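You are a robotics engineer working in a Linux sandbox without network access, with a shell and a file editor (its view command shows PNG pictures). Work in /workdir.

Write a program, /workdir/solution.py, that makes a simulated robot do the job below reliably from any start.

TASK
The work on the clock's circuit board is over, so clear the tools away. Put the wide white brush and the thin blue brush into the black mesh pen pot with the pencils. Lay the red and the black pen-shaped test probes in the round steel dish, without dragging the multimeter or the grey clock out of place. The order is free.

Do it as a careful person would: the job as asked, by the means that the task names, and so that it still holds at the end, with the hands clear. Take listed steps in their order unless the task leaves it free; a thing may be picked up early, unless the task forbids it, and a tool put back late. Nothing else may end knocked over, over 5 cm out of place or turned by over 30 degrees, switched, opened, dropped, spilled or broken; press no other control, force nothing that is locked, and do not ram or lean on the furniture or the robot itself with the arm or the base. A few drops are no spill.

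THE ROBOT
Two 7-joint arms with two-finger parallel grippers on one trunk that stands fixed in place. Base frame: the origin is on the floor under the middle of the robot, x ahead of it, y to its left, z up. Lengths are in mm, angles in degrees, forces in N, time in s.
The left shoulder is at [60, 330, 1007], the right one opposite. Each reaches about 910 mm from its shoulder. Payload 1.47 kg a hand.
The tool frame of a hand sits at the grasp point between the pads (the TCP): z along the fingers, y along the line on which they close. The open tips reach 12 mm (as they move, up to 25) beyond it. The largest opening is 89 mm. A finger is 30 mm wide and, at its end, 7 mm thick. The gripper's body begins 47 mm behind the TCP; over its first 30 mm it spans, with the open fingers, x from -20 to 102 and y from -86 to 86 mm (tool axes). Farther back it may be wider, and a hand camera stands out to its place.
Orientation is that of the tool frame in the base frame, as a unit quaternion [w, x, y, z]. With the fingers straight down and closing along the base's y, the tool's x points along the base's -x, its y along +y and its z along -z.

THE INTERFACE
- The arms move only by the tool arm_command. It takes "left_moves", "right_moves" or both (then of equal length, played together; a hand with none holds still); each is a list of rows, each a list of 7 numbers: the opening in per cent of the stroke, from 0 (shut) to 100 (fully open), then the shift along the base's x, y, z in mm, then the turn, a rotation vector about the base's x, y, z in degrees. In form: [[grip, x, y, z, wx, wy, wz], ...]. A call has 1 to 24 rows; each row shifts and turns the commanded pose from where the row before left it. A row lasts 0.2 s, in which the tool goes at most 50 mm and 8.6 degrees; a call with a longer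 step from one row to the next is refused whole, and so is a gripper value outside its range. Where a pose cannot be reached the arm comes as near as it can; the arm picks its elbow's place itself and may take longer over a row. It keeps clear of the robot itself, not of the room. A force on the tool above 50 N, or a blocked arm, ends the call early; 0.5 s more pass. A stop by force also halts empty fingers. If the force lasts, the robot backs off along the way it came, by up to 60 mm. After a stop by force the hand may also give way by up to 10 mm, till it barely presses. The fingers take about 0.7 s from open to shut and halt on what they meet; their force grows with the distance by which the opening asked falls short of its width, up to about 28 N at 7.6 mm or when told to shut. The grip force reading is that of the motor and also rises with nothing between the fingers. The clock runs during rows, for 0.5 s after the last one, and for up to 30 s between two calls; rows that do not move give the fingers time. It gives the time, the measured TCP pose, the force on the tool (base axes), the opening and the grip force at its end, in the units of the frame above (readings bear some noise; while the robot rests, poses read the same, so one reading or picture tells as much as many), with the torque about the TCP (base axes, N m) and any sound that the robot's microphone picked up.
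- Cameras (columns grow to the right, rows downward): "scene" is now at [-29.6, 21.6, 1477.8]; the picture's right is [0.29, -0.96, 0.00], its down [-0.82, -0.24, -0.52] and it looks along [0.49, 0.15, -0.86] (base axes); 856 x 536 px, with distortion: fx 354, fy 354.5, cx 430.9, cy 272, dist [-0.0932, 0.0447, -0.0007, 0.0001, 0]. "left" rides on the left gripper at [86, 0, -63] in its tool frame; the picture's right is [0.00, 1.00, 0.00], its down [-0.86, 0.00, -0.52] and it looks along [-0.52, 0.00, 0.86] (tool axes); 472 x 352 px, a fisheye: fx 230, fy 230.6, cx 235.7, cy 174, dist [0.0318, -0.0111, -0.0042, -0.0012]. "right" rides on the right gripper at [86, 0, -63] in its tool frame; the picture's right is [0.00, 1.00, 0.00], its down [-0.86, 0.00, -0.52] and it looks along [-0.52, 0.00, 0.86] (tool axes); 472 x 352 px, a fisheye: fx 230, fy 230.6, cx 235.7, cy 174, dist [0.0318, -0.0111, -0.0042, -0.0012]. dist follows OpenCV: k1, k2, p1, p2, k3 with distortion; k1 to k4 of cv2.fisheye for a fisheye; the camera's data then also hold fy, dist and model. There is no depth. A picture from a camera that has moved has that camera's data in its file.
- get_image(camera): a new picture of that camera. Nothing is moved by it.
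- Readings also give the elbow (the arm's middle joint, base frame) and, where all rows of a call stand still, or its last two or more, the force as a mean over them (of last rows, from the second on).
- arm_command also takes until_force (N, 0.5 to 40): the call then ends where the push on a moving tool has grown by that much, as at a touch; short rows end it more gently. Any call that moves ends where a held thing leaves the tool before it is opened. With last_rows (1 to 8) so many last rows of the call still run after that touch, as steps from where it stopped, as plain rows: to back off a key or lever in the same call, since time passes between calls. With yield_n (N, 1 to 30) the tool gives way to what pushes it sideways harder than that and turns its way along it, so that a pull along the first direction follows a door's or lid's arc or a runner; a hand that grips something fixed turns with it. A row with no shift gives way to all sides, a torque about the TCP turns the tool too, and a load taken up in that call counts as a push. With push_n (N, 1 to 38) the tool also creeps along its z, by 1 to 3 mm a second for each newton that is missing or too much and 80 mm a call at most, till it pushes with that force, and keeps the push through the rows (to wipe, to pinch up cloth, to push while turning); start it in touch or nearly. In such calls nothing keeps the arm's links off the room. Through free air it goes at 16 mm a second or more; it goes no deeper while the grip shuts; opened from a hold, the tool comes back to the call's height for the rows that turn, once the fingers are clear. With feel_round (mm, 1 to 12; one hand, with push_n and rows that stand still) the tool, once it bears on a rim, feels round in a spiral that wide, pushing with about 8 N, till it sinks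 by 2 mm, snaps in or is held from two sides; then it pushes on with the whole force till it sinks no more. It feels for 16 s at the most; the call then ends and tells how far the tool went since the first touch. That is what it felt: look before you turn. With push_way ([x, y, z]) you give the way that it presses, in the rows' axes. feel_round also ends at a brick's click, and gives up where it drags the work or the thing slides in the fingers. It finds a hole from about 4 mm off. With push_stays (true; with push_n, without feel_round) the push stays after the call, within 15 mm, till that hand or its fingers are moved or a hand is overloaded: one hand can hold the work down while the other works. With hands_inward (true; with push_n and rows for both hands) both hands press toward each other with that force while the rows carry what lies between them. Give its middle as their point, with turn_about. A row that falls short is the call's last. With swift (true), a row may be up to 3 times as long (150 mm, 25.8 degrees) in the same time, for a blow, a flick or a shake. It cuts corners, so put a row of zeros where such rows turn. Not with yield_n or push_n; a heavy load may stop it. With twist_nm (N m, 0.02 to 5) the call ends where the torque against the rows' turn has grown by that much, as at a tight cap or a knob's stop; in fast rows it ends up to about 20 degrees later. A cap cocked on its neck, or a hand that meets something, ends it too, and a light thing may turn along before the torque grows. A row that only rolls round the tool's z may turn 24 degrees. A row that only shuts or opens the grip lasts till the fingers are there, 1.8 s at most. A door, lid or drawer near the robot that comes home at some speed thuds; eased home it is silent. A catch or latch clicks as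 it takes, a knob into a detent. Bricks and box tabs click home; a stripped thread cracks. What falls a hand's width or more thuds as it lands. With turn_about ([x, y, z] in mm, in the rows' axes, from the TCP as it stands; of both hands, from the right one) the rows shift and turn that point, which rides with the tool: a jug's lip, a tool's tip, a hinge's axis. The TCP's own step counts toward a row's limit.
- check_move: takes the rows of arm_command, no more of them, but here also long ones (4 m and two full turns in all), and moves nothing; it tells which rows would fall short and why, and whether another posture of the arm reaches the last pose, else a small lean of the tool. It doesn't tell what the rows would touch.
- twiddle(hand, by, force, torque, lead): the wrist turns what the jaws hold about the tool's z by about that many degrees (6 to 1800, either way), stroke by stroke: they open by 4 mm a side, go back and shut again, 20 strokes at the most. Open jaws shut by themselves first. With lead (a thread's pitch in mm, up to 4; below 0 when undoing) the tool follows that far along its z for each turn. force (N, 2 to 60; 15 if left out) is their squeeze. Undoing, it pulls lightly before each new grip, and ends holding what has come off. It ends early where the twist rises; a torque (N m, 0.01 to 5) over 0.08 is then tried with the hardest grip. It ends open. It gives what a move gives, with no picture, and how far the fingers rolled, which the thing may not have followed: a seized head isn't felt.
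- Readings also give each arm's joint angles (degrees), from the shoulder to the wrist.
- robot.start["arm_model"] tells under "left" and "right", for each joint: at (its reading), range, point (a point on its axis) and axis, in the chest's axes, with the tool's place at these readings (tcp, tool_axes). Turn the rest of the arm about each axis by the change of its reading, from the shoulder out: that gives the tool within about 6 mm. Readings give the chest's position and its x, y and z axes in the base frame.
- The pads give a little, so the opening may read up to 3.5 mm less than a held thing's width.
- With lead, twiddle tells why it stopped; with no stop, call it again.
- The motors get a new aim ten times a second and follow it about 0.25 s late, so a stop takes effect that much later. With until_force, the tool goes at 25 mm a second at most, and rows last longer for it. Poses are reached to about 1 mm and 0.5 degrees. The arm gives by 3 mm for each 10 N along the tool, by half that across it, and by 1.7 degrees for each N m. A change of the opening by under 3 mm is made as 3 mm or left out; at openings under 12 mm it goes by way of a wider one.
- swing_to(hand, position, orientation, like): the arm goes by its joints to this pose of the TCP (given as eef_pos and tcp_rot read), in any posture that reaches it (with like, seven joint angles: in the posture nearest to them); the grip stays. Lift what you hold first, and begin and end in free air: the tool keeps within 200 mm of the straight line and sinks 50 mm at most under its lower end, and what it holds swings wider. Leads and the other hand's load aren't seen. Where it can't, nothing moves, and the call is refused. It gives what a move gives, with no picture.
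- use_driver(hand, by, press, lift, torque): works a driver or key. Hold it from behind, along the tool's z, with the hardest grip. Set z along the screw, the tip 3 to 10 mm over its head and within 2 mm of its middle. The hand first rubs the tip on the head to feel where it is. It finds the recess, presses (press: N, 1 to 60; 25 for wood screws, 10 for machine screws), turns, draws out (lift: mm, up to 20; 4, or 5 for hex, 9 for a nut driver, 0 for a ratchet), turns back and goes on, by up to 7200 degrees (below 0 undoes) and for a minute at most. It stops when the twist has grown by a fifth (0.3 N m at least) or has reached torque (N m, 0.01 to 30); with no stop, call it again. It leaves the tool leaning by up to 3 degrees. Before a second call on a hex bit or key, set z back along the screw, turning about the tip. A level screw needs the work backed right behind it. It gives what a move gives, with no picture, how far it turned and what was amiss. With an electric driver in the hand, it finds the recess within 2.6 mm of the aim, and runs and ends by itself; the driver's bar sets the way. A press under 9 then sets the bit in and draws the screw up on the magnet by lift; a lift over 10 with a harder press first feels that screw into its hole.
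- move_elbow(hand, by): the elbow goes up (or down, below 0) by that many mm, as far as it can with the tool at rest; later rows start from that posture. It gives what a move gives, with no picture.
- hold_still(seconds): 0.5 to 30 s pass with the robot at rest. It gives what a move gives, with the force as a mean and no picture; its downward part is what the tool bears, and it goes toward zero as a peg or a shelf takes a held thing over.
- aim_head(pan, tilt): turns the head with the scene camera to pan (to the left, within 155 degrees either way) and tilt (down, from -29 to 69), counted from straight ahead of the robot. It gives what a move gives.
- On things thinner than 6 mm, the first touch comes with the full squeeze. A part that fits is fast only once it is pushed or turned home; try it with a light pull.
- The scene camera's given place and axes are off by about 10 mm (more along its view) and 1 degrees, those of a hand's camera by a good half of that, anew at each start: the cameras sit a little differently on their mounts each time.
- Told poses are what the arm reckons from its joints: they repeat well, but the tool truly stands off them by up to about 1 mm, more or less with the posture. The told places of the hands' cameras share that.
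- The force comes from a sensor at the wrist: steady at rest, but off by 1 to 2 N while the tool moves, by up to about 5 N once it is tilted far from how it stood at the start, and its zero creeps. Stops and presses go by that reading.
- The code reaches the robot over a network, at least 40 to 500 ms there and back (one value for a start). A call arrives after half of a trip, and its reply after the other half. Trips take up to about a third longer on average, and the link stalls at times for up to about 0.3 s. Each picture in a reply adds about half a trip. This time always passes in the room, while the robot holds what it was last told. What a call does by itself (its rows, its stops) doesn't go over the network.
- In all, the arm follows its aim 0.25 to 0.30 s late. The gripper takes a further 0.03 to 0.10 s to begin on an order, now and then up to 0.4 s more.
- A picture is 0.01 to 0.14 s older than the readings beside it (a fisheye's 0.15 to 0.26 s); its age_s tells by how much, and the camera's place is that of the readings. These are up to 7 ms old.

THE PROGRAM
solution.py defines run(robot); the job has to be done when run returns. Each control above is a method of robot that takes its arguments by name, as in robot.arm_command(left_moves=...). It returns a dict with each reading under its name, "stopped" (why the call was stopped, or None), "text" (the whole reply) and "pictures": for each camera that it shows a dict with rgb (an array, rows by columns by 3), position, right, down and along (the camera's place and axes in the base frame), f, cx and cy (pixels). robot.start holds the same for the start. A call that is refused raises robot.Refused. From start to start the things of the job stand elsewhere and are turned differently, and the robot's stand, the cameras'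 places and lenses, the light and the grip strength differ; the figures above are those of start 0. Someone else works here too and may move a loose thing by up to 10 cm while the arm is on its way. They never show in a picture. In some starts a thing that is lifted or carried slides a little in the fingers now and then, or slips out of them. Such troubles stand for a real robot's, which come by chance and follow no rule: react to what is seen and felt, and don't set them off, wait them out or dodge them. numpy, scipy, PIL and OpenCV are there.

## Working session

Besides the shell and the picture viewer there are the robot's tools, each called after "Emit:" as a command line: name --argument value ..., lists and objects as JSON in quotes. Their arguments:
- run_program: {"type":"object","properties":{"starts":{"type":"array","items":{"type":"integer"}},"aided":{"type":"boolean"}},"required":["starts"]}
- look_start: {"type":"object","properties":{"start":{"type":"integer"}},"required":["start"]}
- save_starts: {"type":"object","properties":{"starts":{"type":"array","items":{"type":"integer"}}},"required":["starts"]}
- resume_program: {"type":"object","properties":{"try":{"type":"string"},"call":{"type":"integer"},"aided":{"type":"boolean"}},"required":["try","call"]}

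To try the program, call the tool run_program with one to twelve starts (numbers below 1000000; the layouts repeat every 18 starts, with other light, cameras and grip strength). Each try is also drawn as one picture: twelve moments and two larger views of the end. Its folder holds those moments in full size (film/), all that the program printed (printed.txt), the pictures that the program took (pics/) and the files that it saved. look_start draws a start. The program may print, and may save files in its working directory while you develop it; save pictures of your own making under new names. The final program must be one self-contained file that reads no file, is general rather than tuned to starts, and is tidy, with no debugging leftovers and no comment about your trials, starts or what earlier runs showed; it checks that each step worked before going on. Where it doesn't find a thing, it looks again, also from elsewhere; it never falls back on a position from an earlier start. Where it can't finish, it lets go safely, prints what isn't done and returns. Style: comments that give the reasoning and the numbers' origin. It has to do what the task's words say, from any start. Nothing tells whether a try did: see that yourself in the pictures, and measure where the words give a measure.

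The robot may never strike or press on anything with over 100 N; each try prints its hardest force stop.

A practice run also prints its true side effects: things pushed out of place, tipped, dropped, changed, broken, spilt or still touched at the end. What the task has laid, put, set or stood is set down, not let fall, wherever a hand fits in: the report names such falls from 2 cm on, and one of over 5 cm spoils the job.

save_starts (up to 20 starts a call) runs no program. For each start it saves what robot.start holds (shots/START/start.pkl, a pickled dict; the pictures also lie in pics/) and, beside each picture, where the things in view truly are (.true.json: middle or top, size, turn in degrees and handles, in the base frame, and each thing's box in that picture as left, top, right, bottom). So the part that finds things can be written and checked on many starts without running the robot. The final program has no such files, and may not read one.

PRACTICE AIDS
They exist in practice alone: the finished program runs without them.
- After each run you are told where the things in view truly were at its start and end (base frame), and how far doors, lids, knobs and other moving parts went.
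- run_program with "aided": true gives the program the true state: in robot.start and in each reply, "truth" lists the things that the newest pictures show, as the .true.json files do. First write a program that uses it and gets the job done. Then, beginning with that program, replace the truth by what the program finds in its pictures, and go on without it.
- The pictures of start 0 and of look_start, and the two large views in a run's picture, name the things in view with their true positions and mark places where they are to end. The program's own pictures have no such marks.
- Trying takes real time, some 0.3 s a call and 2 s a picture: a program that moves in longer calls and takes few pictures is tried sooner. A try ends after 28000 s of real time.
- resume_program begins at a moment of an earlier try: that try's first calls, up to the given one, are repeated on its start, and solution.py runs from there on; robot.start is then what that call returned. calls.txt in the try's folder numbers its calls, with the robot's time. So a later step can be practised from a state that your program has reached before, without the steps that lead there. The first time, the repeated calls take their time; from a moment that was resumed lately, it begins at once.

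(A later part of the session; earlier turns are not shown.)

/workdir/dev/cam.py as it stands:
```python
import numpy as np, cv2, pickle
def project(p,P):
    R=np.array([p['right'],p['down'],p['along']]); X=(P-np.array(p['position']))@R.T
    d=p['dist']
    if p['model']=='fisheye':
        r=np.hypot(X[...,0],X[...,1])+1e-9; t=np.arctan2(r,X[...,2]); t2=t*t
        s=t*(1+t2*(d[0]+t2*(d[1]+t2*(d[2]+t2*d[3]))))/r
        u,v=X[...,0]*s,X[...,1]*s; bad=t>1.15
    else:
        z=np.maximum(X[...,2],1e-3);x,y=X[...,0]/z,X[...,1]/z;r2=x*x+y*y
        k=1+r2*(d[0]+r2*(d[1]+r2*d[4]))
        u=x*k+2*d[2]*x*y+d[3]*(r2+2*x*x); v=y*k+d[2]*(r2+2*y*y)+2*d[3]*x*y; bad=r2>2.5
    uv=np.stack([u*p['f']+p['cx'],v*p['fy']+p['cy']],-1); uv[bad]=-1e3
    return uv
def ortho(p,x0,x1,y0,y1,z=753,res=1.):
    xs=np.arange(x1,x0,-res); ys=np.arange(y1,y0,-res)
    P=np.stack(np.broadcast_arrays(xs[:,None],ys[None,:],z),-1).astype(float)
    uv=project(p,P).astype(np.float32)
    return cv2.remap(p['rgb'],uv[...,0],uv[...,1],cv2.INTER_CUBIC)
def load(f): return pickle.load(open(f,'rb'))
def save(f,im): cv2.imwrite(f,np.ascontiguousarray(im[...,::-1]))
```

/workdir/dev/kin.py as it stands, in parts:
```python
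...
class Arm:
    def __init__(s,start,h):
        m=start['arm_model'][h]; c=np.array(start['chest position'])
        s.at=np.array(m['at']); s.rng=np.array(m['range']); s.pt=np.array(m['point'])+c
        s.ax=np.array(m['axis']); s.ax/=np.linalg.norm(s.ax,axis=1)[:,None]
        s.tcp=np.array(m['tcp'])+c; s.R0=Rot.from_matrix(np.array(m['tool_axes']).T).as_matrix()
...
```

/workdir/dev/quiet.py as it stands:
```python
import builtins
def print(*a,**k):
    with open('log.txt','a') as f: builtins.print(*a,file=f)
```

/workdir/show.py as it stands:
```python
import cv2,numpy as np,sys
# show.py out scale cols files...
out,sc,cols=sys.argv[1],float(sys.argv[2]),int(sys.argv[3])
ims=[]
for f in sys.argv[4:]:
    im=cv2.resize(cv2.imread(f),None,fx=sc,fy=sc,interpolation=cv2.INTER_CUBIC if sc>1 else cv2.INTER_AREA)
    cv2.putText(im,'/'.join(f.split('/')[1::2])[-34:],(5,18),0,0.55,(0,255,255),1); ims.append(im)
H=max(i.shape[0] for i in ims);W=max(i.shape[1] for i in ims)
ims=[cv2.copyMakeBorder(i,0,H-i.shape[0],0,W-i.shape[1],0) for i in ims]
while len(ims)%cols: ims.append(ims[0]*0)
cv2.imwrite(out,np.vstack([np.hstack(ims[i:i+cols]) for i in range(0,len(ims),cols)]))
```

Emit:
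run_program --starts '[10,11,12,13,14,15,16,17]' --aided true

```text
start 10: the program ran to its end; ended at 39 s after 24 calls; force stops 0; side effects: none; picture: runs/006_start10/film.png
truly, at the start (base frame, mm): flat brush middle [629.0, 156.0, 774.0], turned 171.0 degrees; pen pot middle [582.0, -79.0, 802.0], turned -132.0 degrees; fine brush middle [490.0, -42.0, 756.0], turned -91.0 degrees; test probe middle [607.0, 321.0, 759.0], turned -88.0 degrees; steel parts dish middle [580.0, 510.0, 774.0], turned -90.0 degrees; test probe middle [730.0, 588.0, 759.0], turned 103.0 degrees; multimeter middle [513.0, 358.0, 769.0], turned 89.0 degrees; alarm clock middle [655.0, 246.0, 772.0], turned -95.0 degrees; short pencil middle [577.0, -91.0, 823.0], turned -132.0 degrees; short pencil middle [587.0, -67.0, 823.0], turned -132.0 degrees; range dial middle [517.0, 359.0, 786.0], turned to 135.0 degrees (shut 0.0, open 270.0); computer mouse middle [597.0, 61.0, 773.0], turned -91.0 degrees; test lead plug middle [551.0, 367.0, 791.0], turned 89.0 degrees; test lead plug middle [565.0, 367.0, 791.0], turned 89.0 degrees; menu mouse button middle [635.0, 44.0, 775.0], slid to -0.0 (shut 0.0, open 1.0); main mouse button middle [636.0, 76.0, 775.0], slid to -0.0 (shut 0.0, open 1.0)
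truly, at the end (base frame, mm): flat brush middle [629.0, 156.0, 774.0], turned 171.0 degrees; pen pot middle [582.0, -79.0, 802.0], turned -132.0 degrees; fine brush middle [490.0, -42.0, 756.0], turned -91.0 degrees; test probe middle [607.0, 321.0, 759.0], turned -88.0 degrees; steel parts dish middle [580.0, 510.0, 774.0], turned -90.0 degrees; test probe middle [730.0, 588.0, 759.0], turned 103.0 degrees; multimeter middle [513.0, 358.0, 769.0], turned 89.0 degrees; alarm clock middle [655.0, 246.0, 772.0], turned -95.0 degrees; range dial middle [517.0, 359.0, 786.0], turned to 135.0 degrees (shut 0.0, open 270.0); test lead plug middle [551.0, 367.0, 791.0], turned 89.0 degrees; test lead plug middle [565.0, 367.0, 791.0], turned 89.0 degrees; test lead middle [536.0, 362.0, 744.0]; test lead middle [482.0, 389.0, 700.0]; short pencil middle [577.0, -91.0, 823.0], turned -132.0 degrees; ribbon cable middle [617.0, 246.0, 777.0], its own corners [[614.0, 254.0, 762.0], [614.0, 237.0, 762.0], [627.0, 237.0, 788.0], [628.0, 254.0, 788.0]], 53% lying open; plastic jug middle [684.0, -363.0, 818.0], turned -10.0 degrees
truly, parts that move: range dial turns from 0 (shut) to 270 (open) degrees: 135 at the start, 135 to 135 on the way, 135 at the end; menu mouse button slides from 0 (shut) to 1 (open) mm: -0 at the start, -0 to -0 on the way, -0 at the end; main mouse button slides from 0 (shut) to 1 (open) mm: -0 at the start, -0 to -0 on the way, -0 at the end; keypad enter key slides from 0 (shut) to 4 (open) mm: -0 at the start, -0 to -0 on the way, -0 at the end; keypad period key slides from 0 (shut) to 4 (open) mm: -0 at the start, -0 to -0 on the way, -0 at the end; scroll wheel turns from 0 (shut) to 360 (open) degrees: -0 at the start, -0 to -0 on the way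, -0 at the end; keypad plus key slides from 0 (shut) to 4 (open) mm: -0 at the start, -0 to -0 on the way, -0 at the end; keypad minus key slides from 0 (shut) to 4 (open) mm: -0 at the start, -0 to -0 on the way, -0 at the end

start 11: the program ran to its end; ended at 37 s after 24 calls; force stops 0; side effects: none; picture: runs/006_start11/film.png
truly, at the start (base frame, mm): flat brush middle [679.0, 106.0, 774.0], turned 171.0 degrees; pen pot middle [656.0, -258.0, 802.0], turned 115.0 degrees; fine brush middle [559.0, -131.0, 756.0], turned -20.0 degrees; test probe middle [657.0, 271.0, 759.0], turned -88.0 degrees; steel parts dish middle [630.0, 460.0, 774.0], turned -90.0 degrees; test probe middle [703.0, 350.0, 758.0], turned -90.0 degrees; multimeter middle [540.0, 284.0, 768.0], turned 158.0 degrees; alarm clock middle [705.0, 196.0, 772.0], turned -95.0 degrees; range dial middle [542.0, 289.0, 785.0], turned to 135.0 degrees (shut 0.0, open 270.0); test lead plug middle [546.0, 323.0, 788.0], turned 158.0 degrees; test lead plug middle [552.0, 336.0, 788.0], turned 158.0 degrees; test lead middle [533.0, 325.0, 710.0]; ribbon cable middle [667.0, 196.0, 777.0], its own corners [[664.0, 204.0, 762.0], [664.0, 187.0, 762.0], [677.0, 187.0, 788.0], [678.0, 204.0, 788.0]], 53% lying open; clock circuit board middle [649.0, 189.0, 757.0], turned -90.0 degrees; computer mouse middle [647.0, 11.0, 773.0], turned -91.0 degrees; short pencil middle [647.0, -249.0, 823.0], turned 115.0 degrees
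truly, at the end (base frame, mm): flat brush middle [679.0, 106.0, 774.0], turned 171.0 degrees; pen pot middle [656.0, -258.0, 802.0], turned 115.0 degrees; fine brush middle [559.0, -131.0, 756.0], turned -20.0 degrees; test probe middle [657.0, 271.0, 759.0], turned -88.0 degrees; steel parts dish middle [630.0, 460.0, 774.0], turned -90.0 degrees; test probe middle [703.0, 350.0, 758.0], turned -90.0 degrees; multimeter middle [540.0, 284.0, 768.0], turned 158.0 degrees; alarm clock middle [705.0, 196.0, 772.0], turned -95.0 degrees; test lead plug middle [546.0, 323.0, 788.0], turned 158.0 degrees; test lead plug middle [552.0, 336.0, 788.0], turned 158.0 degrees; range dial middle [542.0, 289.0, 785.0], turned to 135.0 degrees (shut 0.0, open 270.0); short pencil middle [647.0, -249.0, 823.0], turned 115.0 degrees; short pencil middle [665.0, -267.0, 823.0], turned 115.0 degrees; test lead middle [533.0, 325.0, 710.0]; travel adaptor middle [549.0, 686.0, 798.0], turned -90.0 degrees; test lead middle [692.0, 392.0, 763.0]
truly, parts that move: range dial turns from 0 (shut) to 270 (open) degrees: 135 at the start, 135 to 135 on the way, 135 at the end; menu mouse button slides from 0 (shut) to 1 (open) mm: -0 at the start, -0 to -0 on the way, -0 at the end; main mouse button slides from 0 (shut) to 1 (open) mm: -0 at the start, -0 to -0 on the way, -0 at the end; keypad enter key slides from 0 (shut) to 4 (open) mm: -0 at the start, -0 to -0 on the way, -0 at the end; keypad period key slides from 0 (shut) to 4 (open) mm: -0 at the start, -0 to -0 on the way, -0 at the end; keypad three key slides from 0 (shut) to 4 (open) mm: -0 at the start, -0 to -0 on the way, -0 at the end; scroll wheel turns from 0 (shut) to 360 (open) degrees: -0 at the start, -0 to -0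 on the way, -0 at the end; keypad plus key slides from 0 (shut) to 4 (open) mm: -0 at the start, -0 to -0 on the way, -0 at the end

start 12: the program ran to its end; ended at 40 s after 24 calls; force stops 0; side effects: none; picture: runs/006_start12/film.png
truly, at the start (base frame, mm): flat brush middle [629.0, 107.0, 774.0], turned 171.0 degrees; pen pot middle [529.0, -192.0, 802.0], turned 15.0 degrees; fine brush middle [574.0, -112.0, 756.0], turned 180.0 degrees; test probe middle [607.0, 271.0, 759.0], turned -88.0 degrees; steel parts dish middle [580.0, 460.0, 774.0], turned -90.0 degrees; test probe middle [766.0, 501.0, 759.0], turned 53.0 degrees; multimeter middle [512.0, 270.0, 766.0], turned -20.0 degrees; alarm clock middle [655.0, 196.0, 772.0], turned -95.0 degrees; test lead plug middle [502.0, 218.0, 787.0], turned -20.0 degrees; test lead plug middle [507.0, 231.0, 787.0], turned -20.0 degrees; range dial middle [511.0, 266.0, 783.0], turned to 135.0 degrees (shut 0.0, open 270.0); test lead middle [578.0, 340.0, 755.0]; ribbon cable middle [617.0, 196.0, 777.0], its own corners [[614.0, 204.0, 762.0], [614.0, 187.0, 762.0], [627.0, 188.0, 788.0], [628.0, 205.0, 788.0]], 53% lying open; clock circuit board middle [599.0, 190.0, 757.0], turned -90.0 degrees; short pencil middle [518.0, -199.0, 823.0], turned 15.0 degrees; short pencil middle [540.0, -185.0, 823.0], turned 15.0 degrees
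truly, at the end (base frame, mm): flat brush middle [629.0, 107.0, 774.0], turned 171.0 degrees; pen pot middle [529.0, -192.0, 802.0], turned 15.0 degrees; fine brush middle [574.0, -112.0, 756.0], turned 180.0 degrees; test probe middle [607.0, 271.0, 759.0], turned -88.0 degrees; steel parts dish middle [580.0, 460.0, 774.0], turned -90.0 degrees; test probe middle [766.0, 501.0, 759.0], turned 53.0 degrees; multimeter middle [512.0, 270.0, 766.0], turned -20.0 degrees; alarm clock middle [655.0, 196.0, 772.0], turned -95.0 degrees; short pencil middle [518.0, -199.0, 823.0], turned 15.0 degrees; short pencil middle [540.0, -185.0, 823.0], turned 15.0 degrees; range dial middle [511.0, 266.0, 783.0], turned to 135.0 degrees (shut 0.0, open 270.0); test lead plug middle [507.0, 231.0, 787.0], turned -20.0 degrees; test lead plug middle [502.0, 218.0, 787.0], turned -20.0 degrees; test lead middle [578.0, 340.0, 755.0]; test lead middle [473.0, 336.0, 680.0]; travel adaptor middle [499.0, 686.0, 798.0], turned -90.0 degrees
truly, parts that move: range dial turns from 0 (shut) to 270 (open) degrees: 135 at the start, 135 to 135 on the way, 135 at the end; menu mouse button slides from 0 (shut) to 1 (open) mm: -0 at the start, -0 to -0 on the way, -0 at the end; main mouse button slides from 0 (shut) to 1 (open) mm: -0 at the start, -0 to -0 on the way, -0 at the end; keypad enter key slides from 0 (shut) to 4 (open) mm: -0 at the start, -0 to -0 on the way, -0 at the end; keypad period key slides from 0 (shut) to 4 (open) mm: -0 at the start, -0 to -0 on the way, -0 at the end; keypad plus key slides from 0 (shut) to 4 (open) mm: -0 at the start, -0 to -0 on the way, -0 at the end; scroll wheel turns from 0 (shut) to 360 (open) degrees: -0 at the start, -0 to -0 on the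 way, -0 at the end; keypad three key slides from 0 (shut) to 4 (open) mm: -0 at the start, -0 to -0 on the way, -0 at the end

start 13: the program ran to its end; ended at 31 s after 24 calls; force stops 0; side effects: none; picture: runs/006_start13/film.png
truly, at the start (base frame, mm): flat brush middle [679.0, 156.0, 774.0], turned 171.0 degrees; pen pot middle [675.0, -200.0, 802.0], turned -165.0 degrees; fine brush middle [718.0, -73.0, 756.0], turned 25.0 degrees; test probe middle [657.0, 321.0, 759.0], turned -88.0 degrees; steel parts dish middle [630.0, 510.0, 774.0], turned -90.0 degrees; test probe middle [706.0, 400.0, 759.0], turned -90.0 degrees; multimeter middle [540.0, 336.0, 766.0], turned -3.0 degrees; alarm clock middle [705.0, 246.0, 772.0], turned -95.0 degrees; short pencil middle [664.0, -207.0, 823.0], turned -165.0 degrees; short pencil middle [686.0, -193.0, 823.0], turned -165.0 degrees; computer mouse middle [647.0, 61.0, 773.0], turned -91.0 degrees; menu mouse button middle [685.0, 44.0, 775.0], slid to -0.0 (shut 0.0, open 1.0); main mouse button middle [686.0, 76.0, 775.0], slid to -0.0 (shut 0.0, open 1.0); keypad enter key middle [768.0, 37.0, 782.0], slid to -0.0 (shut 0.0, open 4.0); keypad period key middle [759.0, 56.0, 782.0], slid to -0.0 (shut 0.0, open 4.0); keypad zero key middle [760.0, 85.0, 782.0], slid to -0.0 (shut 0.0, open 4.0)
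truly, at the end (base frame, mm): flat brush middle [679.0, 156.0, 774.0], turned 171.0 degrees; pen pot middle [675.0, -200.0, 802.0], turned -165.0 degrees; fine brush middle [718.0, -73.0, 756.0], turned 25.0 degrees; test probe middle [657.0, 321.0, 759.0], turned -88.0 degrees; steel parts dish middle [630.0, 510.0, 774.0], turned -90.0 degrees; test probe middle [706.0, 400.0, 759.0], turned -90.0 degrees; multimeter middle [540.0, 336.0, 766.0], turned -3.0 degrees; alarm clock middle [705.0, 246.0, 772.0], turned -95.0 degrees; range dial middle [540.0, 332.0, 783.0], turned to 135.0 degrees (shut 0.0, open 270.0); test lead plug middle [546.0, 298.0, 787.0], turned -3.0 degrees; test lead plug middle [546.0, 284.0, 787.0], turned -3.0 degrees; test lead middle [551.0, 312.0, 721.0]; short pencil middle [664.0, -207.0, 823.0], turned -165.0 degrees; short pencil middle [686.0, -193.0, 823.0], turned -165.0 degrees; test lead middle [523.0, 388.0, 678.0]; ribbon cable middle [667.0, 246.0, 777.0], its own corners [[664.0, 254.0, 762.0], [664.0, 237.0, 762.0], [677.0, 237.0, 788.0], [678.0, 254.0, 788.0]], 53% lying open
truly, parts that move: menu mouse button slides from 0 (shut) to 1 (open) mm: -0 at the start, -0 to -0 on the way, -0 at the end; main mouse button slides from 0 (shut) to 1 (open) mm: -0 at the start, -0 to -0 on the way, -0 at the end; keypad enter key slides from 0 (shut) to 4 (open) mm: -0 at the start, -0 to -0 on the way, -0 at the end; keypad period key slides from 0 (shut) to 4 (open) mm: -0 at the start, -0 to -0 on the way, -0 at the end; keypad zero key slides from 0 (shut) to 4 (open) mm: -0 at the start, -0 to -0 on the way, -0 at the end; scroll wheel turns from 0 (shut) to 360 (open) degrees: -0 at the start, -0 to -0 on the way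, -0 at the end; keypad plus key slides from 0 (shut) to 4 (open) mm: -0 at the start, -0 to -0 on the way, -0 at the end; keypad three key slides from 0 (shut) to 4 (open) mm: -0 at the start, -0 to -0 on the way, -0 at the end

start 14: the program ran to its end; ended at 32 s after 24 calls; force stops 0; side effects: none; picture: runs/006_start14/film.png
truly, at the start (base frame, mm): flat brush middle [579.0, 156.0, 774.0], turned 171.0 degrees; pen pot middle [623.0, -95.0, 802.0], turned 140.0 degrees; fine brush middle [455.0, -115.0, 756.0], turned 79.0 degrees; test probe middle [557.0, 321.0, 759.0], turned -88.0 degrees; steel parts dish middle [530.0, 510.0, 774.0], turned -90.0 degrees; test probe middle [717.0, 597.0, 758.0], turned 95.0 degrees; multimeter middle [467.0, 276.0, 766.0], turned 15.0 degrees; alarm clock middle [605.0, 246.0, 772.0], turned -95.0 degrees; range dial middle [468.0, 272.0, 783.0], turned to 135.0 degrees (shut 0.0, open 270.0); test lead plug middle [485.0, 241.0, 787.0], turned 15.0 degrees; short pencil middle [611.0, -91.0, 823.0], turned 140.0 degrees; test lead plug middle [489.0, 228.0, 787.0], turned 15.0 degrees; computer mouse middle [547.0, 61.0, 773.0], turned -91.0 degrees; short pencil middle [635.0, -100.0, 823.0], turned 140.0 degrees; menu mouse button middle [585.0, 44.0, 775.0], slid to -0.0 (shut 0.0, open 1.0); main mouse button middle [586.0, 76.0, 775.0], slid to -0.0 (shut 0.0, open 1.0)
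truly, at the end (base frame, mm): flat brush middle [579.0, 156.0, 774.0], turned 171.0 degrees; pen pot middle [623.0, -95.0, 802.0], turned 140.0 degrees; fine brush middle [455.0, -115.0, 756.0], turned 79.0 degrees; test probe middle [557.0, 321.0, 759.0], turned -88.0 degrees; steel parts dish middle [530.0, 510.0, 774.0], turned -90.0 degrees; test probe middle [717.0, 597.0, 758.0], turned 95.0 degrees; multimeter middle [467.0, 276.0, 766.0], turned 15.0 degrees; alarm clock middle [605.0, 246.0, 772.0], turned -95.0 degrees; range dial middle [468.0, 272.0, 783.0], turned to 135.0 degrees (shut 0.0, open 270.0); test lead plug middle [485.0, 241.0, 787.0], turned 15.0 degrees; test lead plug middle [489.0, 228.0, 787.0], turned 15.0 degrees; test lead middle [576.0, 373.0, 763.0]; computer power button middle [705.0, -503.0, 1121.0], slid to -0.0 (shut 0.0, open 2.0); plastic jug middle [634.0, -363.0, 818.0], turned -10.0 degrees; ribbon cable middle [567.0, 246.0, 777.0], its own corners [[564.0, 254.0, 762.0], [564.0, 237.0, 762.0], [577.0, 237.0, 788.0], [578.0, 254.0, 788.0]], 53% lying open; test lead middle [425.0, 369.0, 691.0]
truly, parts that move: range dial turns from 0 (shut) to 270 (open) degrees: 135 at the start, 135 to 135 on the way, 135 at the end; menu mouse button slides from 0 (shut) to 1 (open) mm: -0 at the start, -0 to -0 on the way, -0 at the end; main mouse button slides from 0 (shut) to 1 (open) mm: -0 at the start, -0 to -0 on the way, -0 at the end; keypad enter key slides from 0 (shut) to 4 (open) mm: -0 at the start, -0 to -0 on the way, -0 at the end; keypad period key slides from 0 (shut) to 4 (open) mm: -0 at the start, -0 to -0 on the way, -0 at the end; keypad plus key slides from 0 (shut) to 4 (open) mm: -0 at the start,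 -0 to -0 on the way, -0 at the end; scroll wheel turns from 0 (shut) to 360 (open) degrees: -0 at the start, -0 to -0 on the way, -0 at the end; keypad minus key slides from 0 (shut) to 4 (open) mm: -0 at the start, -0 to -0 on the way, -0 at the end

start 15: the program ran to its end; ended at 37 s after 24 calls; force stops 0; side effects: none; picture: runs/006_start15/film.png
truly, at the start (base frame, mm): flat brush middle [579.0, 106.0, 774.0], turned 171.0 degrees; pen pot middle [486.0, -175.0, 802.0], turned -73.0 degrees; fine brush middle [538.0, -77.0, 756.0], turned 178.0 degrees; test probe middle [557.0, 271.0, 759.0], turned -88.0 degrees; steel parts dish middle [530.0, 460.0, 774.0], turned -90.0 degrees; test probe middle [735.0, 510.0, 758.0], turned -61.0 degrees; multimeter middle [434.0, 269.0, 766.0], turned 178.0 degrees; alarm clock middle [605.0, 196.0, 772.0], turned -95.0 degrees; test lead plug middle [427.0, 307.0, 787.0], turned 178.0 degrees; test lead plug middle [428.0, 321.0, 787.0], turned 178.0 degrees; short pencil middle [478.0, -165.0, 823.0], turned -73.0 degrees; range dial middle [434.0, 273.0, 783.0], turned to 135.0 degrees (shut 0.0, open 270.0); short pencil middle [494.0, -185.0, 823.0], turned -73.0 degrees; computer mouse middle [547.0, 11.0, 773.0], turned -91.0 degrees
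truly, at the end (base frame, mm): flat brush middle [579.0, 106.0, 774.0], turned 171.0 degrees; pen pot middle [486.0, -175.0, 802.0], turned -73.0 degrees; fine brush middle [538.0, -77.0, 756.0], turned 178.0 degrees; test probe middle [557.0, 271.0, 759.0], turned -88.0 degrees; steel parts dish middle [530.0, 460.0, 774.0], turned -90.0 degrees; test probe middle [735.0, 510.0, 758.0], turned -61.0 degrees; multimeter middle [434.0, 269.0, 766.0], turned 178.0 degrees; alarm clock middle [605.0, 196.0, 772.0], turned -95.0 degrees; test lead plug middle [428.0, 321.0, 787.0], turned 178.0 degrees; test lead plug middle [427.0, 307.0, 787.0], turned 178.0 degrees; short pencil middle [494.0, -185.0, 823.0], turned -73.0 degrees; short pencil middle [478.0, -165.0, 823.0], turned -73.0 degrees; range dial middle [434.0, 273.0, 783.0], turned to 135.0 degrees (shut 0.0, open 270.0); test lead middle [586.0, 429.0, 764.0]; test lead middle [425.0, 366.0, 693.0]; plastic jug middle [634.0, -413.0, 818.0], turned -10.0 degrees
truly, parts that move: range dial turns from 0 (shut) to 270 (open) degrees: 135 at the start, 135 to 135 on the way, 135 at the end; menu mouse button slides from 0 (shut) to 1 (open) mm: -0 at the start, -0 to -0 on the way, -0 at the end; keypad enter key slides from 0 (shut) to 4 (open) mm: -0 at the start, -0 to -0 on the way, -0 at the end; keypad period key slides from 0 (shut) to 4 (open) mm: -0 at the start, -0 to -0 on the way, -0 at the end; main mouse button slides from 0 (shut) to 1 (open) mm: -0 at the start, -0 to -0 on the way, -0 at the end; keypad three key slides from 0 (shut) to 4 (open) mm: -0 at the start, -0 to -0 on the way, -0 at the end; scroll wheel turns from 0 (shut) to 360 (open) degrees: -0 at the start, -0 to -0 on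 the way, -0 at the end; keypad plus key slides from 0 (shut) to 4 (open) mm: -0 at the start, -0 to -0 on the way, -0 at the end

start 16: the program ran to its end; ended at 44 s after 24 calls; force stops 0; side effects: none; picture: runs/006_start16/film.png
truly, at the start (base frame, mm): flat brush middle [629.0, 106.0, 774.0], turned 171.0 degrees; pen pot middle [585.0, -133.0, 802.0], turned 60.0 degrees; fine brush middle [480.0, -176.0, 756.0], turned -87.0 degrees; test probe middle [607.0, 271.0, 759.0], turned -88.0 degrees; steel parts dish middle [580.0, 460.0, 774.0], turned -90.0 degrees; test probe middle [656.0, 350.0, 759.0], turned -89.0 degrees; multimeter middle [511.0, 303.0, 766.0], turned 16.0 degrees; alarm clock middle [655.0, 196.0, 772.0], turned -95.0 degrees; test lead plug middle [530.0, 269.0, 787.0], turned 16.0 degrees; range dial middle [512.0, 299.0, 783.0], turned to 135.0 degrees (shut 0.0, open 270.0); test lead plug middle [534.0, 255.0, 787.0], turned 16.0 degrees; short pencil middle [587.0, -120.0, 823.0], turned 60.0 degrees; short pencil middle [583.0, -146.0, 823.0], turned 60.0 degrees; test lead middle [506.0, 266.0, 726.0]; ribbon cable middle [617.0, 196.0, 777.0], its own corners [[614.0, 204.0, 762.0], [614.0, 187.0, 762.0], [627.0, 187.0, 788.0], [628.0, 204.0, 788.0]], 53% lying open; clock circuit board middle [599.0, 189.0, 757.0], turned -90.0 degrees
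truly, at the end (base frame, mm): flat brush middle [629.0, 106.0, 774.0], turned 171.0 degrees; pen pot middle [585.0, -133.0, 802.0], turned 60.0 degrees; fine brush middle [480.0, -176.0, 756.0], turned -87.0 degrees; test probe middle [607.0, 271.0, 759.0], turned -88.0 degrees; steel parts dish middle [580.0, 460.0, 774.0], turned -90.0 degrees; test probe middle [656.0, 350.0, 759.0], turned -89.0 degrees; multimeter middle [511.0, 303.0, 766.0], turned 16.0 degrees; alarm clock middle [655.0, 196.0, 772.0], turned -95.0 degrees; range dial middle [512.0, 299.0, 783.0], turned to 135.0 degrees (shut 0.0, open 270.0); test lead plug middle [530.0, 269.0, 787.0], turned 16.0 degrees; test lead plug middle [534.0, 255.0, 787.0], turned 16.0 degrees; short pencil middle [583.0, -146.0, 823.0], turned 60.0 degrees; short pencil middle [587.0, -120.0, 823.0], turned 60.0 degrees; test lead middle [506.0, 266.0, 726.0]; test lead middle [474.0, 344.0, 685.0]; travel adaptor middle [499.0, 686.0, 798.0], turned -90.0 degrees
truly, parts that move: range dial turns from 0 (shut) to 270 (open) degrees: 135 at the start, 135 to 135 on the way, 135 at the end; menu mouse button slides from 0 (shut) to 1 (open) mm: -0 at the start, -0 to -0 on the way, -0 at the end; main mouse button slides from 0 (shut) to 1 (open) mm: -0 at the start, -0 to -0 on the way, -0 at the end; keypad enter key slides from 0 (shut) to 4 (open) mm: -0 at the start, -0 to -0 on the way, -0 at the end; keypad period key slides from 0 (shut) to 4 (open) mm: -0 at the start, -0 to -0 on the way, -0 at the end; scroll wheel turns from 0 (shut) to 360 (open) degrees: -0 at the start, -0 to -0 on the way, -0 at the end; keypad plus key slides from 0 (shut) to 4 (open) mm: -0 at the start, -0 to -0 on the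 way, -0 at the end; keypad three key slides from 0 (shut) to 4 (open) mm: -0 at the start, -0 to -0 on the way, -0 at the end

start 17: the program ran to its end; ended at 38 s after 24 calls; force stops 0; side effects: none; picture: runs/006_start17/film.png
truly, at the start (base frame, mm): flat brush middle [629.0, 107.0, 774.0], turned 171.0 degrees; pen pot middle [600.0, -217.0, 802.0], turned -143.0 degrees; fine brush middle [506.0, -189.0, 756.0], turned -81.0 degrees; test probe middle [607.0, 271.0, 759.0], turned -88.0 degrees; steel parts dish middle [580.0, 460.0, 774.0], turned -90.0 degrees; test probe middle [656.0, 350.0, 759.0], turned -89.0 degrees; multimeter middle [531.0, 279.0, 766.0], turned -5.0 degrees; alarm clock middle [655.0, 196.0, 772.0], turned -95.0 degrees; test lead plug middle [535.0, 227.0, 787.0], turned -5.0 degrees; test lead plug middle [536.0, 240.0, 787.0], turned -5.0 degrees; range dial middle [531.0, 275.0, 783.0], turned to 135.0 degrees (shut 0.0, open 270.0); test lead middle [509.0, 245.0, 734.0]; short pencil middle [607.0, -206.0, 823.0], turned -143.0 degrees; short pencil middle [593.0, -228.0, 823.0], turned -143.0 degrees; ribbon cable middle [617.0, 196.0, 777.0], its own corners [[614.0, 204.0, 762.0], [614.0, 187.0, 762.0], [627.0, 188.0, 788.0], [628.0, 205.0, 788.0]], 53% lying open; clock circuit board middle [599.0, 190.0, 757.0], turned -90.0 degrees
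truly, at the end (base frame, mm): flat brush middle [629.0, 107.0, 774.0], turned 171.0 degrees; pen pot middle [600.0, -217.0, 802.0], turned -143.0 degrees; fine brush middle [506.0, -189.0, 756.0], turned -81.0 degrees; test probe middle [607.0, 271.0, 759.0], turned -88.0 degrees; steel parts dish middle [580.0, 460.0, 774.0], turned -90.0 degrees; test probe middle [656.0, 350.0, 759.0], turned -89.0 degrees; multimeter middle [531.0, 279.0, 766.0], turned -5.0 degrees; alarm clock middle [655.0, 196.0, 772.0], turned -95.0 degrees; range dial middle [531.0, 275.0, 783.0], turned to 135.0 degrees (shut 0.0, open 270.0); short pencil middle [593.0, -228.0, 823.0], turned -143.0 degrees; short pencil middle [607.0, -206.0, 823.0], turned -143.0 degrees; test lead plug middle [536.0, 240.0, 787.0], turned -5.0 degrees; test lead plug middle [535.0, 227.0, 787.0], turned -5.0 degrees; test lead middle [475.0, 349.0, 694.0]; test lead middle [509.0, 245.0, 734.0]; travel adaptor middle [499.0, 686.0, 798.0], turned -90.0 degrees
truly, parts that move: range dial turns from 0 (shut) to 270 (open) degrees: 135 at the start, 135 to 135 on the way, 135 at the end; menu mouse button slides from 0 (shut) to 1 (open) mm: -0 at the start, -0 to -0 on the way, -0 at the end; main mouse button slides from 0 (shut) to 1 (open) mm: -0 at the start, -0 to -0 on the way, -0 at the end; keypad enter key slides from 0 (shut) to 4 (open) mm: -0 at the start, -0 to -0 on the way, -0 at the end; keypad period key slides from 0 (shut) to 4 (open) mm: -0 at the start, -0 to -0 on the way, -0 at the end; scroll wheel turns from 0 (shut) to 360 (open) degrees: -0 at the start, -0 to -0 on the way, -0 at the end; keypad plus key slides from 0 (shut) to 4 (open) mm: -0 at the start, -0 to -0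 on the way, -0 at the end; keypad three key slides from 0 (shut) to 4 (open) mm: -0 at the start, -0 to -0 on the way, -0 at the end
```

```bash
cd /workdir
cat > dev/data.py <<'E'
import glob,pickle,json,numpy as np
def rundir(s): return [d for d in glob.glob(f'/workdir/runs/00[456]_start{s}')][0]
def pics(s,cam): return [pickle.load(open(f,'rb')) for f in sorted(glob.glob(rundir(s)+f'/p*_{cam}.pkl'))]
def truth(s):
    th={}
    for c in ('left','right','scene'):
        for p in pics(s,c):
            for t in p['truth']: th[(t['name'],tuple(t['centre']))]=t
    out={}
    for t in th.values(): out.setdefault(t['name'],[]).append(t)
    return out
E
cat > dev/calib.py <<'E'
import sys; sys.path.insert(0,'/workdir/dev')
from cam import *; from data import *
from scipy.optimize import least_squares
from scipy.spatial.transform import Rotation as Rot
def corrected(p,c):
    R=np.array([p['right'],p['down'],p['along']]); q=dict(p)
    q['position']=p['position']+c[:3]@R
    q['right'],q['down'],q['along']=Rot.from_rotvec(np.radians(c[3:6])).as_matrix()@R
    if len(c)>7: q['f']=p['f']*(1+c[7]/100);q['fy']=p['fy']*(1+c[7]/100)
    return q
def rays(p,uv):
    K=np.array([[p['f'],0,p['cx']],[0,p['fy'],p['cy']],[0,0,1]])
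    xy=cv2.fisheye.undistortPoints(uv.reshape(-1,1,2).astype(float),K,np.array(p['dist'],float)).reshape(-1,2)
    return np.c_[xy,np.ones(len(xy))]@np.array([p['right'],p['down'],p['along']])
def onplane(p,uv,z):
    d=rays(p,uv); return p['position']+d*((z-p['position'][2])/d[:,2])[:,None]
def calib(P,box,n=7,verbose=False):
    x0,x1,y0,y1=box; c=np.zeros(n); c[6]=753
    for S in (22,5):
        Q=[corrected(p,c) for p in P]; G=[]
        xs=np.arange(x1,x0,-1.); ys=np.arange(y1,y0,-1.)
        W=np.stack(np.broadcast_arrays(xs[:,None],ys[None,:],c[6]),-1)
        for q in Q:
            uv=project(q,W).astype(np.float32)
            g=cv2.remap(cv2.cvtColor(q['rgb'],cv2.COLOR_RGB2GRAY),uv[...,0],uv[...,1],cv2.INTER_CUBIC).astype(np.float32)
            g=np.log(g+20); g=cv2.GaussianBlur(g,(0,0),1)-cv2.GaussianBlur(g,(0,0),4)
            ok=(uv[...,0]>10)&(uv[...,0]<462)&(uv[...,1]>3)&(uv[...,1]<300)&(np.linalg.norm(W-q['position'],axis=-1)<1.6*(q['position'][2]-c[6]))
            G.append((g,cv2.erode(ok.astype(np.uint8),np.ones((41,41)),borderValue=0),uv))
        M=[]
        for i in range(len(P)):
            for j in range(i):
                m=G[i][1]&G[j][1]; m[:20+S]=0;m[-21-S:]=0;m[:,:20+S]=0;m[:,-21-S:]=0
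                pts=cv2.goodFeaturesToTrack(G[i][0],80,0.01,18,mask=m,blockSize=15)
                a=[];b=[]
                for u,v in ([] if pts is None else pts[:,0].astype(int)):
                    r=cv2.matchTemplate(G[j][0][v-20-S:v+21+S,u-20-S:u+21+S],G[i][0][v-20:v+21,u-20:u+21],cv2.TM_CCOEFF_NORMED)
                    _,mx,_,(du,dv)=cv2.minMaxLoc(r)
                    if mx<0.7 or min(du,dv)==0 or max(du,dv)==2*S: continue
                    sub=lambda l,m,h:0.5*(l-h)/(l-2*m+h-1e-9)
                    fu=du-S+sub(*r[dv,du-1:du+2]);fv=dv-S+sub(*r[dv-1:dv+2,du])
                    a.append(W[v,u]);b.append(W[v,u]-[fv,fu,0])
                if a: M.append((i,j,project(Q[i],np.array(a)),project(Q[j],np.array(b))))
        def res(c):
            Q=[corrected(p,c) for p in P]
            return np.concatenate([(onplane(Q[i],a,c[6])-onplane(Q[j],b,c[6]))[:,:2].ravel() for i,j,a,b in M])
        c=least_squares(lambda c:np.r_[res(c),c[:3]/5,c[3:6]/.5],c,loss='cauchy',f_scale=1.5 if S>10 else .6).x
        r=np.linalg.norm(res(c).reshape(-1,2),axis=1)
    if verbose: print(np.round(c,2),len(r),np.round(np.percentile(r,[50,75,90]),2))
    return c
if __name__=='__main__':
    np.set_printoptions(suppress=True,linewidth=200)
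    import time; out={}
    for s in range(18):
        for h,box in(('right',(380,920,-350,250)),('left',(380,920,50,680))):
            t=time.time(); print(s,h,end=' '); out[s,h]=calib(pics(s,h),box,verbose=True)
    print(time.time()-t); pickle.dump(out,open('/workdir/dev/calib.pkl','wb'))
E
python3 dev/calib.py
```

```text
0 right [  1.07   5.04   8.9    0.17   0.04   0.14 750.45] 439 [0.36 0.67 1.71]
0 left [ -2.97   0.04   0.91  -0.01  -0.34  -0.16 751.64] 228 [0.44 0.8  1.57]
1 right [ -2.03   4.84   2.05  -0.01  -0.28   0.24 756.32] 390 [1.   1.97 3.38]
1 left [ -0.39  -3.14  -1.92   0.48  -0.52   0.65 745.75] 213 [1.72 2.61 3.61]
2 right [ -1.98  -9.5   10.07   0.21  -0.37   0.61 739.51] 416 [1.01 1.54 2.39]
2 left [ -1.95   4.92   6.69  -0.29  -0.45  -0.1  749.18] 266 [0.76 1.39 3.08]
3 right [ -2.79   0.17   2.76   0.05   0.16   0.35 753.5 ] 405 [0.28 0.49 1.98]
3 left [  4.4   -3.94  -7.     0.09  -0.2    0.07 749.99] 178 [0.66 1.09 1.61]
4 right [  6.23   1.36   0.62   0.52   0.7    0.16 750.51] 428 [1.29 2.29 3.64]
4 left [  4.07  -2.66  14.88  -0.51  -0.06  -0.17 745.53] 156 [0.89 1.49 2.25]
5 right [  2.12   3.92  -5.87  -0.18   0.01   0.43 753.48] 449 [0.79 1.2  2.39]
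5 left [ -1.11   1.12   0.25   0.33   0.31  -0.72 747.33] 171 [0.57 1.12 2.58]
6 right [  3.29   2.85  -3.11  -0.22   0.22  -0.2  750.45] 475 [0.55 0.95 1.7 ]
6 left [  4.88  -3.12   9.27   0.18   0.02  -0.25 753.52] 178 [0.57 1.08 1.81]
7 right [  2.95   0.56  -5.17  -0.74   0.41  -0.32 753.96] 422 [0.55 1.11 2.19]
7 left [  4.51  -0.79  -8.1    0.35   0.57   0.16 754.74] 222 [0.6  1.11 1.69]
8 right [ -4.23   5.28  -1.4   -0.01   0.61   0.26 753.3 ] 390 [0.37 0.65 2.07]
8 left [  1.21   5.07  -2.94   0.33  -0.33   0.62 753.04] 205 [0.5  1.01 2.33]
9 right [ -9.93  -0.95   5.43  -0.16  -0.28  -0.32 753.58] 402 [0.58 0.84 1.77]
9 left [ -1.69   1.14  10.11  -0.2    0.38   0.17 751.98] 238 [0.41 0.81 1.64]
10 right [ -3.34   0.67   4.71  -0.36  -0.24   0.18 752.74] 460 [0.31 0.54 1.59]
10 left [  6.37  -0.44  -2.6    0.35  -0.69   0.48 754.91] 165 [0.42 0.93 1.48]
11 right [ -2.76   1.79  -2.77   0.05   0.07   0.19 752.28] 427 [0.32 0.67 1.61]
11 left [  5.04   2.84 -14.35  -0.53   0.18  -0.51 754.37] 193 [0.61 1.   1.63]
12 right [  3.9    0.68  -6.82   0.02  -0.33   0.51 754.  ] 417 [0.49 0.89 1.86]
12 left [  1.77  -1.9   -2.93   0.27   0.18   0.08 750.73] 225 [0.53 0.84 1.65]
13 right [ -2.33  -5.78   3.9    0.07  -0.2   -0.16 751.19] 481 [1.35 1.82 2.29]
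13 left [  0.12   1.28  -5.91  -0.25   0.39   0.56 760.15] 171 [0.69 1.19 1.62]
14 right [  7.17  -4.5    9.4   -0.02   0.21   0.2  750.16] 419 [0.56 0.98 1.64]
14 left [ -4.4   -0.92   0.12   0.7   -0.15  -0.47 753.57] 174 [0.64 1.03 2.1 ]
15 right [  2.74  -1.34  -5.78  -0.75   0.3   -0.43 756.14] 414 [0.46 1.03 2.31]
15 left [  1.45   3.45   2.63   0.54  -0.04  -0.17 752.51] 263 [0.64 0.98 2.19]
16 right [  1.87  -1.33  -8.37   0.11  -0.5    0.22 750.74] 377 [0.37 0.65 1.52]
16 left [ -0.81  -1.96   5.93   0.18  -0.55   0.3  752.9 ] 210 [0.54 0.89 1.59]
17 right [  0.65   5.78  -7.47  -0.19   0.61  -0.84 755.2 ] 399 [0.38 0.76 2.9 ]
17 left [ -3.08  -0.32  -4.68  -0.24  -0.2   -0.13 759.37] 200 [0.58 1.01 1.61]
0.8158504962921143
```

```bash
cd /workdir; python3 - <<'E'
import re
s=open('dev/calib.py').read()
s=s.replace("    return q\ndef rays","    if len(c)>9: q['cx']=p['cx']+c[8];q['cy']=p['cy']+c[9]\n    if len(c)>10: q['dist']=p['dist']+np.array([c[10]/100,0,0,0])\n    return q\ndef rays")
s=s.replace("calib(pics(s,h),box,verbose=True)","calib(pics(s,h),box,n=int(sys.argv[1]),verbose=True)").replace("c[3:6]/.5]","c[3:6]/.5,c[7:]/3]")
open('dev/calib.py','w').write(s)
E
python3 dev/calib.py 11; python3 - <<'E'
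import sys; sys.path.insert(0,'/workdir/dev')
from data import *
for s in (0,1,2,13):
  for h in('left','right'):
    p=pics(s,h)[0]; print(s,h,p['f'],p['fy'],p['cx'],p['cy'],p['dist'],p['age_s'],p['rgb'].shape)
E
```

```text
0 right [  1.62   4.04   5.73  -0.16  -0.17   0.14 750.21   1.12   1.16  -1.99  -0.68] 449 [0.42 0.75 2.16]
0 left [ -3.28  -0.25  -0.67   0.11  -0.21  -0.17 751.86   0.61  -0.74   0.14  -0.52] 232 [0.48 0.72 1.7 ]
1 right [ -1.48   2.38  -7.84   0.12  -0.38   0.23 756.73   3.22   0.75  -1.24  -2.4 ] 389 [0.91 2.1  3.18]
1 left [ -1.52  -5.58  -4.54   0.21   2.72   0.75 743.76   2.43 -14.02  -2.56  -0.84] 216 [2.33 3.38 4.18]
2 right [ -1.52 -10.04   9.     0.02  -1.02   0.58 739.81   0.38   2.82  -1.04  -0.54] 417 [0.94 1.43 2.34]
2 left [ -1.95   6.34  12.42  -0.45   0.11  -0.07 747.98  -1.61  -2.15   0.61   0.88] 270 [0.63 1.35 2.93]
3 right [ -2.84  -0.13   1.22  -0.03   0.21   0.35 753.68   0.41  -0.22  -0.55  -0.18] 401 [0.29 0.51 1.89]
3 left [  3.81  -3.61  -4.89   0.15  -0.09   0.09 749.8   -0.46  -0.79   0.47  -0.02] 178 [0.65 1.02 1.6 ]
4 right [  6.67  -3.42 -19.2    0.53   0.4    0.13 751.1    6.17   1.16  -3.02  -3.58] 430 [1.13 2.18 3.45]
4 left [  3.48  -1.89  12.17   0.07   0.7   -0.06 747.17   0.54  -3.61   2.77  -0.5 ] 163 [0.73 1.26 2.72]
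5 right [  3.26   2.38  -9.78  -0.62  -0.41   0.44 754.01   1.14   2.33  -2.84  -0.93] 446 [0.74 1.14 1.72]
5 left [ -1.53   0.31   0.37   0.35   1.13  -0.71 746.67   0.03  -3.53  -0.43   1.11] 190 [0.94 2.83 5.54]
6 right [  3.23   2.96   1.72  -0.5    0.2   -0.19 750.16  -1.44   0.03  -0.9    0.79] 474 [0.49 0.89 1.61]
6 left [  3.58  -3.98   6.99   0.19   0.04  -0.29 753.47   1.06  -0.93  -0.68  -1.07] 183 [0.51 0.98 1.78]
7 right [  2.81  -0.13  -5.8   -0.99   0.3   -0.32 754.09   0.1    0.31  -1.41   0.1 ] 409 [0.57 1.07 2.18]
7 left [  4.51  -0.13  -4.02   0.11   0.51   0.17 754.54  -1.3    0.32  -0.38   0.53] 219 [0.52 0.81 1.66]
8 right [ -4.63   5.04  -1.96  -0.11   0.76   0.27 753.22   0.12  -0.84  -0.54   0.07] 389 [0.42 0.76 1.94]
8 left [  0.33   4.45  -4.62   0.54  -0.08   0.64 752.28   0.97  -1.48   0.37  -0.48] 227 [0.67 2.2  6.32]
9 right [ -9.89   0.03   9.68  -0.23  -0.34  -0.31 753.6   -1.42   0.26   0.43   0.91] 403 [0.5  0.91 1.75]
9 left [ -2.     0.92  10.11   0.02   0.6    0.18 751.64   0.21  -1.04   0.74  -0.28] 238 [0.32 0.8  2.16]
10 right [ -3.01   0.56   6.5   -0.59  -0.49   0.18 752.91  -0.58   1.18  -0.94   0.24] 452 [0.3  0.57 1.47]
10 left [  6.4    0.06  -0.15   0.34  -0.64   0.49 754.7   -0.81  -0.19   0.38   0.48] 168 [0.39 0.81 1.44]
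11 right [ -2.74   1.87  -2.27  -0.08  -0.01   0.19 752.3   -0.17   0.32  -0.45   0.12] 419 [0.37 0.77 1.61]
11 left [  2.79   1.79 -17.64  -0.42   0.34  -0.53 755.     1.28  -2.06  -0.58  -1.61] 200 [0.54 0.95 2.28]
12 right [  4.07   0.28  -6.7   -0.24  -0.43   0.51 753.98  -0.04   0.49  -1.26   0.05] 420 [0.55 0.95 1.69]
12 left [  1.74  -1.98  -2.9   -0.     0.05   0.06 751.18  -0.18   0.44  -1.18   0.06] 231 [0.5  0.88 2.65]
13 right [ -2.8   -5.19   1.2    0.29  -0.34  -0.21 751.16   0.88   0.26   1.29  -0.25] 486 [1.44 1.92 2.47]
13 left [ -1.53  -0.17  -8.81  -0.43   0.36   0.53 759.94   1.37  -0.94  -1.89  -1.32] 185 [0.74 1.17 2.93]
14 right [  6.73  -4.68  10.46  -0.3    0.42   0.22 750.1   -0.45  -1.14  -1.16   0.56] 415 [0.52 0.83 1.5 ]
14 left [ -5.21  -0.78   2.83   1.23  -0.1   -0.41 751.8   -0.09  -0.65   2.31  -0.45] 179 [0.59 1.2  4.86]
15 right [  3.72  -2.08  -6.73  -1.16   0.16  -0.41 756.38   0.27   1.18  -2.16  -0.34] 416 [0.5  1.   1.65]
15 left [  1.31   4.53   7.14   0.28   0.25  -0.19 752.49  -1.65  -1.21  -0.21   0.94] 264 [0.57 0.93 1.74]
16 right [  2.49  -1.87  -7.26  -0.2   -0.7    0.24 751.18  -0.4    1.13  -1.56   0.01] 376 [0.36 0.68 1.22]
16 left [ -1.63  -1.36   7.88   0.26  -0.16   0.3  752.31  -0.24  -2.03   0.71  -0.29] 209 [0.45 0.88 1.62]
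17 right [  0.69   4.91 -10.24  -0.57   0.44  -0.84 755.45   0.7    0.63  -2.1   -0.2 ] 394 [0.44 0.91 2.15]
17 left [ -3.71  -0.97  -8.14   0.07   0.24  -0.12 759.71   1.3   -2.18   0.53  -1.05] 199 [0.57 1.04 1.8 ]
1.0050642490386963
0 left 230.0 230.6 235.7 174.0 [ 0.0318 -0.0111 -0.0042 -0.0012] 0.226 (352, 472, 3)
0 right 230.0 230.6 235.7 174.0 [ 0.0318 -0.0111 -0.0042 -0.0012] 0.244 (352, 472, 3)
1 left 230.0 230.6 235.7 174.0 [ 0.0318 -0.0111 -0.0042 -0.0012] 0.239 (352, 472, 3)
1 right 230.0 230.6 235.7 174.0 [ 0.0318 -0.0111 -0.0042 -0.0012] 0.171 (352, 472, 3)
2 left 230.0 230.6 235.7 174.0 [ 0.0318 -0.0111 -0.0042 -0.0012] 0.241 (352, 472, 3)
2 right 230.0 230.6 235.7 174.0 [ 0.0318 -0.0111 -0.0042 -0.0012] 0.217 (352, 472, 3)
13 left 230.0 230.6 235.7 174.0 [ 0.0318 -0.0111 -0.0042 -0.0012] 0.194 (352, 472, 3)
13 right 230.0 230.6 235.7 174.0 [ 0.0318 -0.0111 -0.0042 -0.0012] 0.18 (352, 472, 3)
```

```bash
cd /workdir; python3 dev/calib.py 7 >/dev/null; cat > dev/t2.py <<'E'
import sys; sys.path.insert(0,'/workdir/dev')
from calib import *
C=pickle.load(open('dev/calib.pkl','rb'))
ims=[]
for s in range(18):
    T=truth(s); pr=max(T['test probe'],key=lambda t:t['centre'][0]); x,y,_=pr['centre']
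    p=corrected(pics(s,'left')[2],C[s,'left'])
    im=ortho(p,x-70,x+70,y-100,y+100,z=C[s,'left'][6]+5,res=0.65)
    im=np.clip(255*(im/140.)**0.9,0,255).astype(np.uint8)
    cv2.putText(im,str(s),(3,18),0,.6,(255,255,0),2); ims.append(im)
save('v/a.png',np.vstack([np.hstack(ims[i:i+6]) for i in (0,6,12)]))
E
python3 dev/t2.py
```

```text
(no output)
```

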